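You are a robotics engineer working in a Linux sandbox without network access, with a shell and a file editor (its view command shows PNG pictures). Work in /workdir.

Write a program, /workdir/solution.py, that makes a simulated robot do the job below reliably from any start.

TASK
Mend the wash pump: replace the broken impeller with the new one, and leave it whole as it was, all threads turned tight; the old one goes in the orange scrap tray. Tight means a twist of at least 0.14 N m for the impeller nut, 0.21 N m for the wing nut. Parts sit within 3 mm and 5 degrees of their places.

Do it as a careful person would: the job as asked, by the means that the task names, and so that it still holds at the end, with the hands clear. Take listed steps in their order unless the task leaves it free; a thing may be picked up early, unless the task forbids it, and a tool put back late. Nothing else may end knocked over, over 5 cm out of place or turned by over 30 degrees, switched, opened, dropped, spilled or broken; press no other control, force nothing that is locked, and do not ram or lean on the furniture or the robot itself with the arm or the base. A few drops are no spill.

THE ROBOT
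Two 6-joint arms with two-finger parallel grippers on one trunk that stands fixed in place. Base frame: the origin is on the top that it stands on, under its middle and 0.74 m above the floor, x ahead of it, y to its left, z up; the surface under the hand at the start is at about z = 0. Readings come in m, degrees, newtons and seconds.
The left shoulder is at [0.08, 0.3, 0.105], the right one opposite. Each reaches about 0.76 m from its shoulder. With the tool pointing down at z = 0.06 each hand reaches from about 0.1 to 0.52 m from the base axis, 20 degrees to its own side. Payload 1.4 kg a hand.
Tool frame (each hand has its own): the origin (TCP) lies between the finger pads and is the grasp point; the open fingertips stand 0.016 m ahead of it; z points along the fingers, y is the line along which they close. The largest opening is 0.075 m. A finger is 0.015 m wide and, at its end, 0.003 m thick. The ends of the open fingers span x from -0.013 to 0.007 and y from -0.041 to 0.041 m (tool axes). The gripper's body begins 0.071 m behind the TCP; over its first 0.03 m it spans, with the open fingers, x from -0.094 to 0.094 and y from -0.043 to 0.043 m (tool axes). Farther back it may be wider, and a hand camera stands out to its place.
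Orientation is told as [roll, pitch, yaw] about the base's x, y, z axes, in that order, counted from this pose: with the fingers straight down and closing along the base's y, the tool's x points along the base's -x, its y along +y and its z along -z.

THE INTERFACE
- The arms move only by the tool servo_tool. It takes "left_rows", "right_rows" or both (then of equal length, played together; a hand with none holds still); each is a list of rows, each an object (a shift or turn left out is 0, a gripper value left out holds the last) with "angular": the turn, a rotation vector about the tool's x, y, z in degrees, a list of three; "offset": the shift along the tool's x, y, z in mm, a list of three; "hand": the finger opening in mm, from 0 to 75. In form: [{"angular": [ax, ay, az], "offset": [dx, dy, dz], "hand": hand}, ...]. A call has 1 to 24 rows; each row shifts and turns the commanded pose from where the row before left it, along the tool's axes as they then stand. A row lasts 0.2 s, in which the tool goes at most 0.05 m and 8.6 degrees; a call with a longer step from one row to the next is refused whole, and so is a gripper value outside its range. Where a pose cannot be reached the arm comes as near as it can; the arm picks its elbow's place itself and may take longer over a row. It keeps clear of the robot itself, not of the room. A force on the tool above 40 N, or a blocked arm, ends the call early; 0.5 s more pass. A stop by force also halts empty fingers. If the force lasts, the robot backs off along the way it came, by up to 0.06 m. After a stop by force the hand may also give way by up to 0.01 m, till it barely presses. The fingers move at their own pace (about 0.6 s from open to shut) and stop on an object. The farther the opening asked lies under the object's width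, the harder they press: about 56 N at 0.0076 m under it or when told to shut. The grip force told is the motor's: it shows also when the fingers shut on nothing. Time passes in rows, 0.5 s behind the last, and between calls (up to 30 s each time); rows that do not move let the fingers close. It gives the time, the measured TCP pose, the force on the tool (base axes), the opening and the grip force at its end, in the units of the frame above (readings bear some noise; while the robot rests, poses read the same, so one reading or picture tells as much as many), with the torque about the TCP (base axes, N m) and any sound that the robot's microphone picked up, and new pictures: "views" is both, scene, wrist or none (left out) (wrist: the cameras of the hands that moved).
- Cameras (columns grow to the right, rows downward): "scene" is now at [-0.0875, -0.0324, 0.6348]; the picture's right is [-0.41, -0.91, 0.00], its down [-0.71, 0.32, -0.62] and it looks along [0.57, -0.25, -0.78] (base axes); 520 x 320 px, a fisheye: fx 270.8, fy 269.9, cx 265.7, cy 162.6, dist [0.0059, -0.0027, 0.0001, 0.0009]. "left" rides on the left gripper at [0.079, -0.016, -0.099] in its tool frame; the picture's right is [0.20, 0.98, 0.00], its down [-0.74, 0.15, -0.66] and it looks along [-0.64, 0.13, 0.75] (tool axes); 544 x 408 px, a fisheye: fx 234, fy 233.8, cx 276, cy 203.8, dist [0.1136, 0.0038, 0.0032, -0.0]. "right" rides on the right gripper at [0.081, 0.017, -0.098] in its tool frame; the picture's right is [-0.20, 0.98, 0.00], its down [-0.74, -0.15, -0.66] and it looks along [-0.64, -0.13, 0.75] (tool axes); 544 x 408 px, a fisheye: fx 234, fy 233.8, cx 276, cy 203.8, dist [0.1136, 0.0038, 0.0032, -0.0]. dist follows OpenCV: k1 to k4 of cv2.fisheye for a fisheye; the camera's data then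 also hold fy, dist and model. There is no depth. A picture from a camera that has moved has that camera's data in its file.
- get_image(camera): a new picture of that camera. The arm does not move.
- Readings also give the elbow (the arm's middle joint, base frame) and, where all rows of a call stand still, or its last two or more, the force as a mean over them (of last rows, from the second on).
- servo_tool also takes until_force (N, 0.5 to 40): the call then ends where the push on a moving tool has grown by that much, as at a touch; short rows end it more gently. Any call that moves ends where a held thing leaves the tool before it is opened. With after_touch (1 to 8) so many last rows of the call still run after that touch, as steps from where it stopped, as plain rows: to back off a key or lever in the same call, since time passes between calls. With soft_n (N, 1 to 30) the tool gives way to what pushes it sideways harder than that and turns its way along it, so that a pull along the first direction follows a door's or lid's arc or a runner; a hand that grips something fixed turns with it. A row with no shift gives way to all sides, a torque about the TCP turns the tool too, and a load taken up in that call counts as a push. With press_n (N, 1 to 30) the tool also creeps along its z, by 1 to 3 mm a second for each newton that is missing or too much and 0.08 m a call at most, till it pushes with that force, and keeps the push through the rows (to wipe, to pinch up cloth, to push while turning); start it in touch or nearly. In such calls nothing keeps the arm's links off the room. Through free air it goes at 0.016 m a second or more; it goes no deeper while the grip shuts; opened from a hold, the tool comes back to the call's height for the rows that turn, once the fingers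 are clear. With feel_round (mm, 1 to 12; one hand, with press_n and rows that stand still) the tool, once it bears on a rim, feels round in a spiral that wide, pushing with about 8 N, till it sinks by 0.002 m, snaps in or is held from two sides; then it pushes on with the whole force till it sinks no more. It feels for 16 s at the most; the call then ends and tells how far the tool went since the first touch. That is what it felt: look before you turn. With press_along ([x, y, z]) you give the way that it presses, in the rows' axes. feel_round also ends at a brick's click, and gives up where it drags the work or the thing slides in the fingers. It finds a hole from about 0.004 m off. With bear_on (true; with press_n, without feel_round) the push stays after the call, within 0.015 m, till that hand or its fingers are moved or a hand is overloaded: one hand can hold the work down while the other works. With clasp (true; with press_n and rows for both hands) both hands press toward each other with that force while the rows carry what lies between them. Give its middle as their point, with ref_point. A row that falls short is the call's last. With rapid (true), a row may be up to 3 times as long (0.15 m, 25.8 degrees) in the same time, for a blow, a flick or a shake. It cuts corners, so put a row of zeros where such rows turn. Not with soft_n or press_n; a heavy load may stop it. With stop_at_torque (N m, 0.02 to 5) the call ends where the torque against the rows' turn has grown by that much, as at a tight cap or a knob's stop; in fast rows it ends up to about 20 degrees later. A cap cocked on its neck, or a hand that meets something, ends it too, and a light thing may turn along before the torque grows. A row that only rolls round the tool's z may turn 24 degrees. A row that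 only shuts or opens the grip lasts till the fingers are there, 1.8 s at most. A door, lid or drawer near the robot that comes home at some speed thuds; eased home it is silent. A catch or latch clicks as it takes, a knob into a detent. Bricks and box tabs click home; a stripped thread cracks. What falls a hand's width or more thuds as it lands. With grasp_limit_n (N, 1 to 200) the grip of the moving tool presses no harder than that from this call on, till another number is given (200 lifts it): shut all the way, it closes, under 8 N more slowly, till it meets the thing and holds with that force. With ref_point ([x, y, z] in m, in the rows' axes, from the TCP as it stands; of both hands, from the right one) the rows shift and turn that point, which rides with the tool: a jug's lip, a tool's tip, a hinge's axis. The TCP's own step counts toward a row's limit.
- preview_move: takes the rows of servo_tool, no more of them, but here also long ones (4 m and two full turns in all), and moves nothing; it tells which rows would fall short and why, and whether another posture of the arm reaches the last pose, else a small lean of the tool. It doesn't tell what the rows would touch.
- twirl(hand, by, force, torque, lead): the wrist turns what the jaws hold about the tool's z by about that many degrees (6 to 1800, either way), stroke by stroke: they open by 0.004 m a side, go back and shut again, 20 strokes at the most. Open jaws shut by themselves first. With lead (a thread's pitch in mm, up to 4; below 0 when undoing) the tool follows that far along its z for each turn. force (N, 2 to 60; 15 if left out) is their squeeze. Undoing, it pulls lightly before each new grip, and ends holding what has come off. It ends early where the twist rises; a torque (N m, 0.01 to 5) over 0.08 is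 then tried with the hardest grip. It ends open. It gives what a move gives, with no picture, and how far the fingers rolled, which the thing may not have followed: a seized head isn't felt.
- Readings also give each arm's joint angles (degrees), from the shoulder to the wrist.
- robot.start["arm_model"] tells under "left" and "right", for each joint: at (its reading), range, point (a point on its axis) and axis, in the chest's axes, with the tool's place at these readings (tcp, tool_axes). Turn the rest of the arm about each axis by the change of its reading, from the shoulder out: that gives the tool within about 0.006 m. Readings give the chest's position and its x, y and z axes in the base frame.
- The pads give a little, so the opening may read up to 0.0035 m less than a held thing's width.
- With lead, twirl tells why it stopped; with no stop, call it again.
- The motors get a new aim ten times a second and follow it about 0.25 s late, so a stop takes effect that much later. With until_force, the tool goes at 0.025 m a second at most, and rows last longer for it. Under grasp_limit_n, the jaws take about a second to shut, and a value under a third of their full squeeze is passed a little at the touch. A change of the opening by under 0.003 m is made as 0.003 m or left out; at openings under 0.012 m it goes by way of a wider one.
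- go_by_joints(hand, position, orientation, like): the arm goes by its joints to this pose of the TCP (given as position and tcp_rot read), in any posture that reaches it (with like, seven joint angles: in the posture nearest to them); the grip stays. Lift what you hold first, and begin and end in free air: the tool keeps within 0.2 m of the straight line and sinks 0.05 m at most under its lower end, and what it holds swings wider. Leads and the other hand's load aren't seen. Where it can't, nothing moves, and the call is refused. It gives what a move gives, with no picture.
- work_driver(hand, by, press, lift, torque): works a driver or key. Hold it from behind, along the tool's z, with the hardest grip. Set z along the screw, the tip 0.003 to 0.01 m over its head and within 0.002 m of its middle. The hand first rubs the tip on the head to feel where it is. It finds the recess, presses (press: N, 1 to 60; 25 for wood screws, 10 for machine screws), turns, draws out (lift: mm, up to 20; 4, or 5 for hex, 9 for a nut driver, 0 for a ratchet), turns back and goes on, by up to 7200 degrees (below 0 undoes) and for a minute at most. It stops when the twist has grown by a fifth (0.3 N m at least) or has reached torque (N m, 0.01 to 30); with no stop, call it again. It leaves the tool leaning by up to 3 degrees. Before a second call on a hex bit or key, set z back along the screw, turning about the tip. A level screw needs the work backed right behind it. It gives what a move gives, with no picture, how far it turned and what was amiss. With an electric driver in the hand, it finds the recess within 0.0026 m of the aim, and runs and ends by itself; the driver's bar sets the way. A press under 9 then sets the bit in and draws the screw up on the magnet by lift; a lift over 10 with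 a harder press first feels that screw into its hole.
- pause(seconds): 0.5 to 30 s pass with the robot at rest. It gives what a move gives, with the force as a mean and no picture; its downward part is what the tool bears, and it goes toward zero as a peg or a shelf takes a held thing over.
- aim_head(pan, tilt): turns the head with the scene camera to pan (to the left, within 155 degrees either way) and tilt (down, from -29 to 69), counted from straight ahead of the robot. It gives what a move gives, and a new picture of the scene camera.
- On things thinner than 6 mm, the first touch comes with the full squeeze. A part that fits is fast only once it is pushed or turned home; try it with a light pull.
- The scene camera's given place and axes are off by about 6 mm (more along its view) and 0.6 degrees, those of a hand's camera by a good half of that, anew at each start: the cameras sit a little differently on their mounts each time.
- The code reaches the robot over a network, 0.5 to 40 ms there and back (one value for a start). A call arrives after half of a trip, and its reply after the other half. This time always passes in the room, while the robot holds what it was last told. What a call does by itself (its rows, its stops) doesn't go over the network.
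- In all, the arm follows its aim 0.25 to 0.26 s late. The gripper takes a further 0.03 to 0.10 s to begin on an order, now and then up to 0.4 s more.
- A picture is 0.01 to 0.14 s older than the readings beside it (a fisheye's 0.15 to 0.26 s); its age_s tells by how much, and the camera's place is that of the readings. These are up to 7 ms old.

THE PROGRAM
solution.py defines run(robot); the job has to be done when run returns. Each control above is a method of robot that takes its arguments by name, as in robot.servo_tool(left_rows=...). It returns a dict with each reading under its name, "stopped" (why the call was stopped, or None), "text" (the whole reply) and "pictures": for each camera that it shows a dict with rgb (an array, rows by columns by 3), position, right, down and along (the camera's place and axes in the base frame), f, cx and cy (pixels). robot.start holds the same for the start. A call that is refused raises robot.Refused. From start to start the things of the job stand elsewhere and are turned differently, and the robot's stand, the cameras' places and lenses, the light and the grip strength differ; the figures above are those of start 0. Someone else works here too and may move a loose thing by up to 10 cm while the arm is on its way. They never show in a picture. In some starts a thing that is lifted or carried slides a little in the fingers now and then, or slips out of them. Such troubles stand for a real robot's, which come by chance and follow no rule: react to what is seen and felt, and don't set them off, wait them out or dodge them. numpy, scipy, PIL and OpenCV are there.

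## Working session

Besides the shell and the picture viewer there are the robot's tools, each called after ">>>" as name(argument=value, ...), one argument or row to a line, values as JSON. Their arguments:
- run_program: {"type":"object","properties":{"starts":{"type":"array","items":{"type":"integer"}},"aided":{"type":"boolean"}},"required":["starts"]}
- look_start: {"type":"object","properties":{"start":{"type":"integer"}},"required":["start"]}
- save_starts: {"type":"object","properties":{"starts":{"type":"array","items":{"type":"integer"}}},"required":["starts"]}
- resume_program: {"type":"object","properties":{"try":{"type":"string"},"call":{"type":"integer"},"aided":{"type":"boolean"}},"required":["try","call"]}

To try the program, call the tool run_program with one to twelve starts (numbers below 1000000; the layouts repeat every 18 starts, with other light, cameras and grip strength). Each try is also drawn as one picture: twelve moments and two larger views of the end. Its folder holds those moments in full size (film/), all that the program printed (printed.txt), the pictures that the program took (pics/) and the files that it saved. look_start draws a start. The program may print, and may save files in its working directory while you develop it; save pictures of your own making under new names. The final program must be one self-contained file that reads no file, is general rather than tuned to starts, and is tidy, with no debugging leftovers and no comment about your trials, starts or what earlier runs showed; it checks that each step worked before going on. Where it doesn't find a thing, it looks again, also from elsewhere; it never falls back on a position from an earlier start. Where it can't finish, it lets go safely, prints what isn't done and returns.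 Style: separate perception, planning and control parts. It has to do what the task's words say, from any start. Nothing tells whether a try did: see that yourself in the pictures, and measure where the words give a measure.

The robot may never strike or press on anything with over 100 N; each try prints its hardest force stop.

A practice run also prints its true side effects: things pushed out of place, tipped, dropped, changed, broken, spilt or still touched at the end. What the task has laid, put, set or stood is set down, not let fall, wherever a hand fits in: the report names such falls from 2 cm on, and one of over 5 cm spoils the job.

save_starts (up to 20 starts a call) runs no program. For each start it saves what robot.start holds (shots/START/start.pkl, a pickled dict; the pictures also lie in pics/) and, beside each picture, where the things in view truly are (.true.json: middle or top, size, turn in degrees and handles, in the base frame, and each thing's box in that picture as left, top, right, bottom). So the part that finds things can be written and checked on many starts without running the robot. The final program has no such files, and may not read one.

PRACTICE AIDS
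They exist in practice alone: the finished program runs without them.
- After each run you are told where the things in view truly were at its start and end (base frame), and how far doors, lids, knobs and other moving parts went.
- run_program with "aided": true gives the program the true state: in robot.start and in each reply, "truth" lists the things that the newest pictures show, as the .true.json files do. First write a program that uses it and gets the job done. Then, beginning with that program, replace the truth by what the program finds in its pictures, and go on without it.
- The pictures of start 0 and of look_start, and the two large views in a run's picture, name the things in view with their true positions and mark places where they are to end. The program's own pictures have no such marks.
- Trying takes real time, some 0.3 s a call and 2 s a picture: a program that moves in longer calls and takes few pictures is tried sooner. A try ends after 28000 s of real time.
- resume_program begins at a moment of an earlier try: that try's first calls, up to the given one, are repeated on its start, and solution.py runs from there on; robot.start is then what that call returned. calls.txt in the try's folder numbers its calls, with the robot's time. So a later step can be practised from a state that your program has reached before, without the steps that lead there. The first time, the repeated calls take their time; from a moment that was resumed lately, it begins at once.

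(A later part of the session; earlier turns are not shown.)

```bash
cd /workdir; for s in 23 19; do echo == $s; grep -E "^R |anchor|retired|   ! |TROUBLE" runs/013_start$s/trace.txt | awk '/TROUBLE/{delete a; n=0} {a[n++]=$0} END{for(i=0;i<n;i++)print a[i]}' | sed -E 's/ +/ /g; s/ z 0.1[0-9]*//; s/R //; s/\. / /g; s/\[0.26, //' | cut -c1-170; done
```

```text
== 23
hold aim -45.9 lag 0.1 T 0.010 F [-1 1 -0.] o 14.0 nut -90.0 pump -90.0 0.05]
undo aim -42.9 lag 1.0 T -0.093 F [-2 3 -0.] o 14.0 nut -89.0 pump -90.0 0.05]
undo aim -39.9 lag 1.2 T -0.097 F [0 0 0.] o 14.0 nut -89.0 pump -90.0 0.05]
undo aim -36.9 lag 1.0 T -0.073 F [-2 2 -0.] o 13.7 nut -89.0 pump -90.0 0.05]
undo aim -33.9 lag 1.0 T -0.077 F [-1 2 -0.] o 13.7 nut -89.0 pump -90.0 0.05]
undo aim -30.9 lag 0.3 T 0.007 F [-2 3 -0.] o 13.3 nut -89.0 pump -90.0 0.05]
undo aim -27.9 lag 0.3 T 0.023 F [-0 2 0.] o 13.3 nut -89.0 pump -90.0 0.05]
undo aim -24.9 lag 0.6 T -0.007 F [-2 3 0.] o 13.0 nut -89.0 pump -90.0 0.05]
undo aim -21.9 lag 0.9 T -0.077 F [ 3 -2 2.] o 13.0 nut -88.0 pump -90.0 0.05]
undo aim -18.9 lag 0.8 T -0.090 F [-3 3 0.] o 13.0 nut -85.0 pump -90.0 0.05]
undo aim -15.9 lag 1.1 T -0.080 F [ 1 -1 0.] o 13.0 nut -82.0 pump -90.0 0.05]
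undo aim -12.9 lag 0.9 T -0.063 F [ 3 -3 2.] o 13.0 nut -79.0 pump -90.0 0.05]
undo aim -9.9 lag 0.6 T -0.057 F [-3 2 -0.] o 13.0 nut -76.0 pump -90.0 0.05]
undo aim -6.9 lag 0.7 T -0.050 F [-3 2 -0.] o 13.0 nut -73.0 pump -90.0 0.05]
undo aim -3.9 lag 0.9 T -0.073 F [-2 3 -0.] o 13.0 nut -70.0 pump -90.0 0.05]
undo aim -0.9 lag 0.8 T -0.060 F [ 2 -2 0.] o 13.0 nut -67.0 pump -90.0 0.05]
undo aim 2.1 lag 0.6 T -0.057 F [-1 1 0.] o 13.0 nut -64.0 pump -90.0 0.05]
free aim 54.1 lag 0.5 T -0.053 F [ 2 -1 0.] o 13.0 nut -12.0 pump -90.0 0.05]
 ! 103 stopped in row 9 (left hand): the torque grew by the amount asked; the commanded pose is now the measured one
stop aim -21.1 lag 0.0 T -0.073 F [-2 2 0.] o 13.3 nut -86.0 pump -90.0 0.05]
tight aim -23.1 lag -1.6 T 0.067 F [ 2 -3 3.] o 13.0 nut -86.0 pump -90.0 0.05]
tight aim -25.1 lag -2.2 T 0.103 F [-2 2 0.] o 13.0 nut -87.0 pump -90.0 0.05]
tight aim -27.1 lag -2.1 T 0.110 F [ 2 -3 3.] o 13.0 nut -89.0 pump -90.0 0.05]
tight aim -29.1 lag -2.0 T 0.103 F [0 0 0.] o 13.0 nut -91.0 pump -90.0 0.05]
tight aim -31.1 lag -2.1 T 0.130 F [ 2 -2 2.] o 13.0 nut -93.0 pump -90.0 0.05]
tight aim -33.1 lag -2.3 T 0.137 F [ 2 -3 3.] o 13.0 nut -95.0 pump -90.0 0.05]
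tight aim -35.1 lag -2.0 T 0.157 F [ 2 -2 2.] o 13.0 nut -97.0 pump -90.0 0.05]
tight aim -37.1 lag -2.2 T 0.167 F [ 2 -2 2.] o 13.0 nut -99.0 pump -90.0 0.05]
tight aim -39.1 lag -2.3 T 0.170 F [ 1 -1 -0.] o 13.0 nut -101.0 pump -90.0 0.05]
tight aim -41.1 lag -2.4 T 0.167 F [ 2 -2 2.] o 13.0 nut -103.0 pump -90.0 0.05]
tight aim -43.1 lag -2.4 T 0.190 F [-0 -0 0.] o 13.0 nut -104.0 pump -90.0 0.05]
tight aim -45.1 lag -2.4 T 0.203 F [ 2 -2 2.] o 13.0 nut -106.0 pump -90.0 0.05]
tight aim -47.1 lag -2.5 T 0.233 F [-1 1 -0.] o 13.0 nut -108.0 pump -90.0 0.05]
tight aim -49.1 lag -2.7 T 0.220 F [ 2 -2 3.] o 13.0 nut -110.0 pump -90.0 0.05]
tight aim -51.1 lag -2.7 T 0.250 F [ 2 -1 1.] o 13.0 nut -111.0 pump -90.0 0.05]
tight aim -53.1 lag -2.6 T 0.297 F [ 2 -2 1.] o 13.0 nut -113.0 pump -90.0 0.05]
tight aim -55.1 lag -3.1 T 0.277 F [ 2 -2 2.] o 13.0 nut -114.0 pump -90.0 0.05]
tight aim -57.1 lag -3.2 T 0.303 F [ 3 -2 3.] o 13.0 nut -116.0 pump -90.0 0.05]
tight aim -59.1 lag -2.9 T 0.310 F [-2 2 -0.] o 13.3 nut -117.0 pump -90.0 0.05]
tight aim -61.1 lag -3.0 T 0.280 F [ 2 -2 2.] o 13.3 nut -117.0 pump -90.0 0.05]
tight aim -63.1 lag -3.0 T 0.287 F [-0 0 0.] o 13.3 nut -118.0 pump -90.0 0.05]
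tight aim -65.1 lag -2.9 T 0.257 F [ 2 -2 2.] o 13.3 nut -118.0 pump -90.0 0.05]
tight aim -67.1 lag -2.8 T 0.267 F [ 2 -1 0.] o 13.7 nut -119.0 pump -90.0 0.05]
tight aim -69.1 lag -2.7 T 0.257 F [1 1 0.] o 13.7 nut -119.0 pump -90.0 0.05]
tight aim -71.1 lag -2.9 T 0.250 F [ 3 -1 0.] o 13.7 nut -120.0 pump -90.0 0.05]
tight aim -73.1 lag -2.5 T 0.227 F [-1 2 -0.] o 13.7 nut -120.0 pump -90.0 0.05]
undo aim -70.1 lag -0.1 T -0.080 F [-1 3 0.] o 13.7 nut -120.0 pump -90.0 0.05]
undo aim -67.1 lag 0.2 T -0.053 F [-0 2 -0.] o 13.7 nut -120.0 pump -90.0 0.05]
undo aim -64.1 lag -0.1 T -0.033 F [-1 2 0.] o 13.7 nut -120.0 pump -90.0 0.05]
undo aim -61.1 lag -0.4 T 0.023 F [-1 2 -0.] o 13.3 nut -120.0 pump -90.0 0.05]
undo aim -58.1 lag -0.7 T 0.073 F [-1 2 0.] o 13.0 nut -120.0 pump -90.0 0.05]
undo aim -55.1 lag 0.1 T -0.067 F [-1 2 -0.] o 13.0 nut -120.0 pump -90.0 0.05]
undo aim -52.1 lag 1.2 T -0.240 F [-2 3 -0.] o 13.0 nut -119.0 pump -90.0 0.05]
undo aim -49.1 lag 1.4 T -0.277 F [-2 2 0.] o 13.0 nut -117.0 pump -90.0 0.05]
undo aim -46.1 lag 1.2 T -0.260 F [-2 3 -0.] o 13.0 nut -114.0 pump -90.0 0.05]
undo aim -43.1 lag 1.0 T -0.223 F [-2 2 -0.] o 13.0 nut -111.0 pump -90.0 0.05]
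undo aim -40.1 lag 0.9 T -0.227 F [-0 -2 -0.] o 13.0 nut -107.0 pump -90.0 0.05]
undo aim -37.1 lag 0.7 T -0.187 F [ 0 -2 1.] o 13.0 nut -104.0 pump -90.0 0.05]
undo aim -34.1 lag 0.4 T -0.177 F [-2 2 -0.] o 13.0 nut -101.0 pump -90.0 0.05]
undo aim -31.1 lag 0.7 T -0.140 F [-0 2 -0.] o 13.0 nut -98.0 pump -90.0 0.05]
undo aim -28.1 lag 0.3 T -0.133 F [-1 1 -0.] o 13.0 nut -94.0 pump -90.0 0.05]
undo aim -25.1 lag 0.3 T -0.080 F [-1 1 0.] o 13.0 nut -91.0 pump -90.0 0.05]
risen aim -25.1 lag -0.4 T -0.033 F [-0 0 -1.] o 41.8 nut -91.0 pump -90.0 0.05]
anchor t 253.0 [ 0.94 -0.19 1.48 -0.04 -0.2 -0.37]
anchor t 253.8 [-0.06 -0.09 -0.82 0.1 0.04 -0.09] [45.7, 25.6, 0.0, 61.6, 87.0, 89.6, -28.7]
retired [-0.03 -0.05 0.35 -0.06 0.07 0.37]
== 19
!!!!!! TROUBLE <run_path>.Trouble: the right arm cannot reach there
hold aim 9.1 lag -0.0 T -0.003 F [1 0 0.] o 14.1 nut 54.0 pump -90.0 0.0]
undo aim 12.1 lag 0.7 T -0.043 F [2 3 2.] o 13.7 nut 56.0 pump -90.0 0.0]
undo aim 15.1 lag 0.8 T -0.047 F [-2 -2 -0.] o 13.7 nut 59.0 pump -90.0 0.0]
undo aim 18.1 lag 0.6 T -0.040 F [-2 -2 0.] o 13.7 nut 62.0 pump -90.0 0.0]
undo aim 21.1 lag 0.6 T -0.040 F [-2 -2 0.] o 13.7 nut 65.0 pump -90.0 0.0]
undo aim 24.1 lag 0.8 T -0.067 F [2 2 2.] o 13.7 nut 67.0 pump -90.0 0.0]
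undo aim 27.1 lag 1.0 T -0.023 F [-2 -2 -0.] o 13.7 nut 70.0 pump -90.0 0.0]
undo aim 30.1 lag 0.9 T -0.063 F [-2 -2 -0.] o 13.7 nut 73.0 pump -90.0 0.0]
undo aim 33.1 lag 0.7 T -0.057 F [-0 0 0.] o 13.7 nut 76.0 pump -90.0 0.0]
undo aim 36.1 lag 0.6 T -0.040 F [-0 -0 -0.] o 13.7 nut 79.0 pump -90.0 0.0]
undo aim 39.1 lag 0.6 T -0.050 F [1 1 1.] o 13.7 nut 82.0 pump -90.0 0.0]
undo aim 42.1 lag 0.8 T -0.067 F [2 2 3.] o 13.7 nut 84.0 pump -90.0 0.0]
undo aim 45.1 lag 0.7 T -0.033 F [-2 -2 0.] o 13.7 nut 87.0 pump -90.0 0.0]
undo aim 48.1 lag 0.8 T -0.040 F [-1 -0 1.] o 13.7 nut 90.0 pump -90.0 0.0]
undo aim 51.1 lag 0.6 T -0.037 F [-2 -2 0.] o 13.7 nut 93.0 pump -90.0 0.0]
undo aim 54.1 lag 0.6 T -0.027 F [-2 -1 -0.] o 13.7 nut 96.0 pump -90.0 0.0]
undo aim 57.1 lag 0.8 T -0.027 F [-2 -2 0.] o 13.7 nut 99.0 pump -90.0 0.0]
free aim 109.1 lag 0.7 T -0.023 F [3 4 2.] o 13.7 nut 149.0 pump -90.0 0.0]
stop aim -60.9 lag -0.7 T 0.043 F [2 3 2.] o 13.7 nut -23.0 pump -90.0 0.0]
tight aim -62.9 lag -0.7 T 0.047 F [2 3 1.] o 13.3 nut -25.0 pump -90.0 0.0]
tight aim -64.9 lag -0.5 T 0.063 F [-2 -0 -0.] o 13.3 nut -28.0 pump -90.0 0.0]
tight aim -66.9 lag -0.5 T 0.050 F [3 3 3.] o 13.3 nut -30.0 pump -90.0 0.0]
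tight aim -68.9 lag -0.7 T 0.073 F [2 3 1.] o 13.3 nut -33.0 pump -90.0 0.0]
tight aim -70.9 lag -0.4 T 0.050 F [-2 -2 -0.] o 13.3 nut -36.0 pump -90.0 0.0]
tight aim -72.9 lag -0.5 T 0.040 F [3 4 3.] o 13.3 nut -39.0 pump -90.0 0.0]
tight aim -74.9 lag -0.6 T 0.053 F [ 0 1 -0.] o 13.3 nut -41.0 pump -90.0 0.0]
tight aim -76.9 lag -0.6 T 0.053 F [-1 -1 0.] o 12.9 nut -44.0 pump -90.0 0.0]
tight aim -78.9 lag -0.4 T 0.027 F [-2 -2 -0.] o 12.9 nut -47.0 pump -90.0 0.0]
tight aim -80.9 lag -0.4 T 0.070 F [2 2 0.] o 12.9 nut -50.0 pump -90.0 0.0]
tight aim -82.9 lag -0.3 T 0.070 F [-2 -2 -0.] o 12.9 nut -52.0 pump -90.0 0.0]
tight aim -84.9 lag -0.7 T 0.060 F [2 2 2.] o 12.9 nut -54.0 pump -90.0 0.0]
tight aim -86.9 lag -0.5 T 0.047 F [2 3 3.] o 12.9 nut -56.0 pump -90.0 0.0]
tight aim -88.9 lag -0.5 T 0.040 F [3 3 1.] o 12.9 nut -58.0 pump -90.0 0.0]
tight aim -90.9 lag -0.3 T 0.060 F [3 3 1.] o 12.9 nut -61.0 pump -90.0 0.0]
tight aim -92.9 lag -0.2 T 0.057 F [2 3 1.] o 12.9 nut -63.0 pump -90.0 0.0]
tight aim -94.9 lag -0.6 T 0.070 F [2 3 1.] o 12.9 nut -64.0 pump -90.0 0.0]
tight aim -96.9 lag -0.4 T 0.037 F [3 3 1.] o 12.9 nut -67.0 pump -90.0 0.0]
tight aim -98.9 lag -0.5 T 0.057 F [2 3 0.] o 12.9 nut -69.0 pump -90.0 0.0]
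tight aim -100.9 lag -0.6 T 0.053 F [0 1 0.] o 12.9 nut -71.0 pump -90.0 0.0]
tight aim -102.9 lag -0.8 T 0.103 F [1 1 0.] o 12.9 nut -73.0 pump -90.0 0.0]
tight aim -104.9 lag -0.5 T 0.060 F [2 2 1.] o 12.9 nut -75.0 pump -90.0 0.0]
tight aim -106.9 lag -0.7 T 0.083 F [-2 -1 0.] o 12.9 nut -77.0 pump -90.0 0.0]
tight aim -108.9 lag -0.7 T 0.073 F [3 3 0.] o 12.9 nut -79.0 pump -90.0 0.0]
tight aim -110.9 lag -0.9 T 0.107 F [2 3 2.] o 12.9 nut -81.0 pump -90.0 0.0]
tight aim -113.0 lag -0.7 T 0.103 F [3 3 2.] o 12.9 nut -83.0 pump -90.0 0.0]
undo aim -110.0 lag 1.0 T -0.060 F [-2 -1 -0.] o 12.9 nut -82.0 pump -90.0 0.0]
undo aim -107.0 lag 0.9 T -0.070 F [-2 -1 0.] o 12.9 nut -79.0 pump -90.0 0.0]
undo aim -104.0 lag 0.8 T -0.073 F [-2 -2 0.] o 12.9 nut -76.0 pump -90.0 0.0]
undo aim -101.0 lag 1.0 T -0.057 F [-2 -2 0.] o 12.9 nut -74.0 pump -90.0 0.0]
undo aim -98.0 lag 0.5 T -0.027 F [2 2 1.] o 12.9 nut -70.0 pump -90.0 0.0]
undo aim -95.0 lag 0.6 T -0.033 F [-2 -2 -0.] o 12.9 nut -67.0 pump -90.0 0.0]
undo aim -92.0 lag 0.8 T -0.040 F [-2 -2 0.] o 12.9 nut -64.0 pump -90.0 0.0]
undo aim -89.0 lag 0.7 T -0.030 F [-3 -2 0.] o 12.9 nut -61.0 pump -90.0 0.0]
undo aim -86.0 lag 0.4 T -0.057 F [-3 -3 0.] o 12.9 nut -58.0 pump -90.0 0.0]
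undo aim -83.0 lag 0.7 T -0.053 F [-3 -2 0.] o 12.9 nut -55.0 pump -90.0 0.0]
undo aim -80.0 lag 0.7 T -0.037 F [-3 -2 0.] o 12.9 nut -52.0 pump -90.0 0.0]
undo aim -77.0 lag 0.6 T -0.060 F [-1 -1 0.] o 12.9 nut -49.0 pump -90.0 0.0]
undo aim -74.0 lag 0.7 T -0.063 F [-1 -0 0.] o 12.9 nut -46.0 pump -90.0 0.0]
undo aim -71.0 lag 0.9 T -0.050 F [-3 -3 -0.] o 12.9 nut -44.0 pump -90.0 0.0]
undo aim -68.0 lag 0.6 T -0.057 F [-2 -1 0.] o 12.9 nut -40.0 pump -90.0 0.0]
undo aim -65.0 lag 0.7 T -0.053 F [-2 -1 0.] o 12.9 nut -37.0 pump -90.0 0.0]
risen aim -64.9 lag 0.2 T -0.003 F [-0 -0 -1.] o 41.8 nut -37.0 pump -90.0 0.0]
anchor t 370.8 [-0.04 1.37 1.67 -0.12 -0.07 0.21]
anchor t 371.5 [-0.34 -0.53 -1.03 -0.35 0.21 0.16] [45.5, 27.9, 0.0, 57.9, 86.6, 97.0, 61.0]
retired [ 0.86 -0.22 -1.75 0.26 -0.1 0.2 ]
```

```bash
cd /workdir; for s in 18; do echo == $s; grep -vE "^#|twist|see@|  at|fingers@|search@" runs/013_start$s/trace.txt | awk '/TROUBLE/{delete a; n=0} {a[n++]=$0} END{for(i=0;i<n;i++)print a[i]}' | sed -E 's/ +/ /g; s/ z 0.1[0-9]*//; s/R //; s/\. / /g; s/\[0.26, //' | cut -c1-300 | tail -62; done
```

```text
== 18
undo aim 35.6 lag 0.6 T -0.047 F [2 2 2.] o 13.6 nut 65.0 pump -90.0 -0.1]
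undo aim 38.6 lag 0.4 T -0.017 F [1 0 0.] o 13.6 nut 68.0 pump -90.0 -0.1]
undo aim 41.7 lag 0.6 T -0.063 F [2 2 4.] o 13.6 nut 70.0 pump -90.0 -0.1]
undo aim 44.7 lag 0.7 T -0.037 F [-1 -1 0.] o 13.6 nut 73.0 pump -90.0 -0.1]
undo aim 47.7 lag 0.5 T -0.050 F [2 2 2.] o 13.6 nut 76.0 pump -90.0 -0.1]
undo aim 50.7 lag 0.8 T -0.060 F [2 2 1.] o 13.6 nut 78.0 pump -90.0 -0.1]
undo aim 53.7 lag 0.2 T 0.003 F [-1 -1 0.] o 13.4 nut 81.0 pump -90.0 -0.1]
undo aim 56.7 lag 0.8 T -0.023 F [1 1 2.] o 13.4 nut 83.0 pump -90.0 -0.1]
undo aim 59.7 lag 0.4 T -0.027 F [0 2 2.] o 13.4 nut 85.0 pump -90.0 -0.1]
undo aim 62.7 lag 0.2 T -0.017 F [1 2 1.] o 13.3 nut 85.0 pump -90.0 -0.1]
undo aim 65.7 lag 0.6 T -0.010 F [1 2 2.] o 13.1 nut 85.0 pump -90.0 -0.1]
undo aim 68.7 lag 0.3 T 0.003 F [1 1 0.] o 13.0 nut 87.0 pump -90.0 -0.1]
free aim 120.6 lag 0.4 T -0.030 F [2 2 2.] o 13.0 nut 138.0 pump -90.0 -0.1]
stop aim -49.4 lag -0.6 T 0.023 F [2 2 2.] o 13.1 nut -31.0 pump -90.0 -0.1]
 ! 231 fingers rolled: 40.0
 ! 231 strokes: 1
t: 268.0
left_position: [0.2123, 0.5105, 0.1879]
left_tcp_rot: [0.9, -5.8, 55.0]
left_wrist_force: [-0.6, -0.3, -0.1]
left_mean force: [-0.06, 0.15, -0.02]
left_wrist_torque: [-0.01, -0.02, 0.02]
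left_opening: 0.075
left_grasp_force: 0.0
left_joint angles: [-53.7, 3.3, 0.0, 86.1, 84.8, 91.0, 1.3]
left_elbow: [0.081, 0.3282, 0.369]
right_position: [0.3205, -0.0969, 0.1304]
right_tcp_rot: [2.0, 1.4, -54.2]
right_wrist_force: [1.4, 1.3, 0.8]
right_mean force: [2.14, 0.96, 0.88]
right_wrist_torque: [-0.03, 0.03, 0.02]
right_opening: 0.0222
right_grasp_force: 0.1
right_joint angles: [29.5, 11.3, 0.0, 91.2, 75.7, 88.4, 83.8]
right_elbow: [0.122, -0.265, 0.3638]
chest position: [0.0, -0.0001, 0.1049]
chest axes: [[1.0, 0.0, 0.0], [0.0, 1.0, 0.0], [0.0, 0.0, 1.0]]
head pan, tilt: [0.0, 62.0]
fingers rolled: 40.0
strokes: 1
twirl aim -88.8 lag 0.0 T 0.040 F [2 1 0.] o 22.2 nut -71.0 pump -90.0 -0.1]
undo aim -85.8 lag 1.1 T -0.030 F [-2 -1 -6.] o 13.0 nut -70.0 pump -90.0 -0.1]
undo aim -82.8 lag 1.0 T -0.057 F [-4 -1 -7.] o 13.0 nut -67.0 pump -90.0 -0.1]
undo aim -79.8 lag 0.7 T -0.043 F [-4 -1 -8.] o 13.0 nut -64.0 pump -90.0 -0.1]
undo aim -76.8 lag 1.2 T -0.040 F [-2 -1 -6.] o 13.0 nut -61.0 pump -90.0 -0.1]
undo aim -73.8 lag 0.6 T -0.030 F [-2 -1 -6.] o 13.0 nut -58.0 pump -90.0 -0.1]
undo aim -70.8 lag 0.9 T -0.070 F [-3 -2 -7.] o 13.0 nut -55.0 pump -90.0 -0.1]
undo aim -67.8 lag 1.1 T -0.033 F [-1 -0 -5.] o 13.0 nut -53.0 pump -90.0 -0.1]
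undo aim -64.8 lag 0.7 T -0.070 F [-3 -2 0.] o 13.0 nut -49.0 pump -90.0 -0.1]
undo aim -61.8 lag 1.2 T -0.077 F [-3 -1 -2.] o 13.0 nut -47.0 pump -90.0 -0.1]
undo aim -58.8 lag 1.0 T -0.050 F [-3 -1 -1.] o 13.0 nut -44.0 pump -90.0 -0.1]
undo aim -55.8 lag 0.8 T -0.057 F [-4 -2 0.] o 13.0 nut -40.0 pump -90.0 -0.1]
undo aim -52.8 lag 0.6 T -0.050 F [-4 -2 0.] o 13.0 nut -37.0 pump -90.0 -0.1]
undo aim -49.8 lag 1.1 T -0.067 F [-2 -0 -0.] o 13.0 nut -35.0 pump -90.0 -0.1]
undo aim -46.8 lag 1.3 T -0.067 F [-0 -0 0.] o 13.0 nut -32.0 pump -90.0 -0.1]
undo aim -43.8 lag 1.4 T -0.063 F [ 0 -0 0.] o 13.0 nut -29.0 pump -90.0 -0.1]
undo aim -40.8 lag 1.0 T -0.070 F [-3 -2 -0.] o 13.0 nut -26.0 pump -90.0 -0.1]
risen aim -40.8 lag 0.7 T -0.010 F [-2 -1 -1.] o 41.9 nut -26.0 pump -90.0 -0.1]
anchor t 314.1 [-0.36 -0.86 0.68 -0.15 -0.21 0.65]
anchor t 314.9 [-0.66 -0.66 0.38 -0.13 -0.11 0.45] [32.3, 19.1, 0.0, 71.3, 86.7, 88.0, 38.9]
retired [ 0.35 -0.1 -0.21 -0.14 -0.09 0.33]
====== end t 320 calls 288 cpu 30
```

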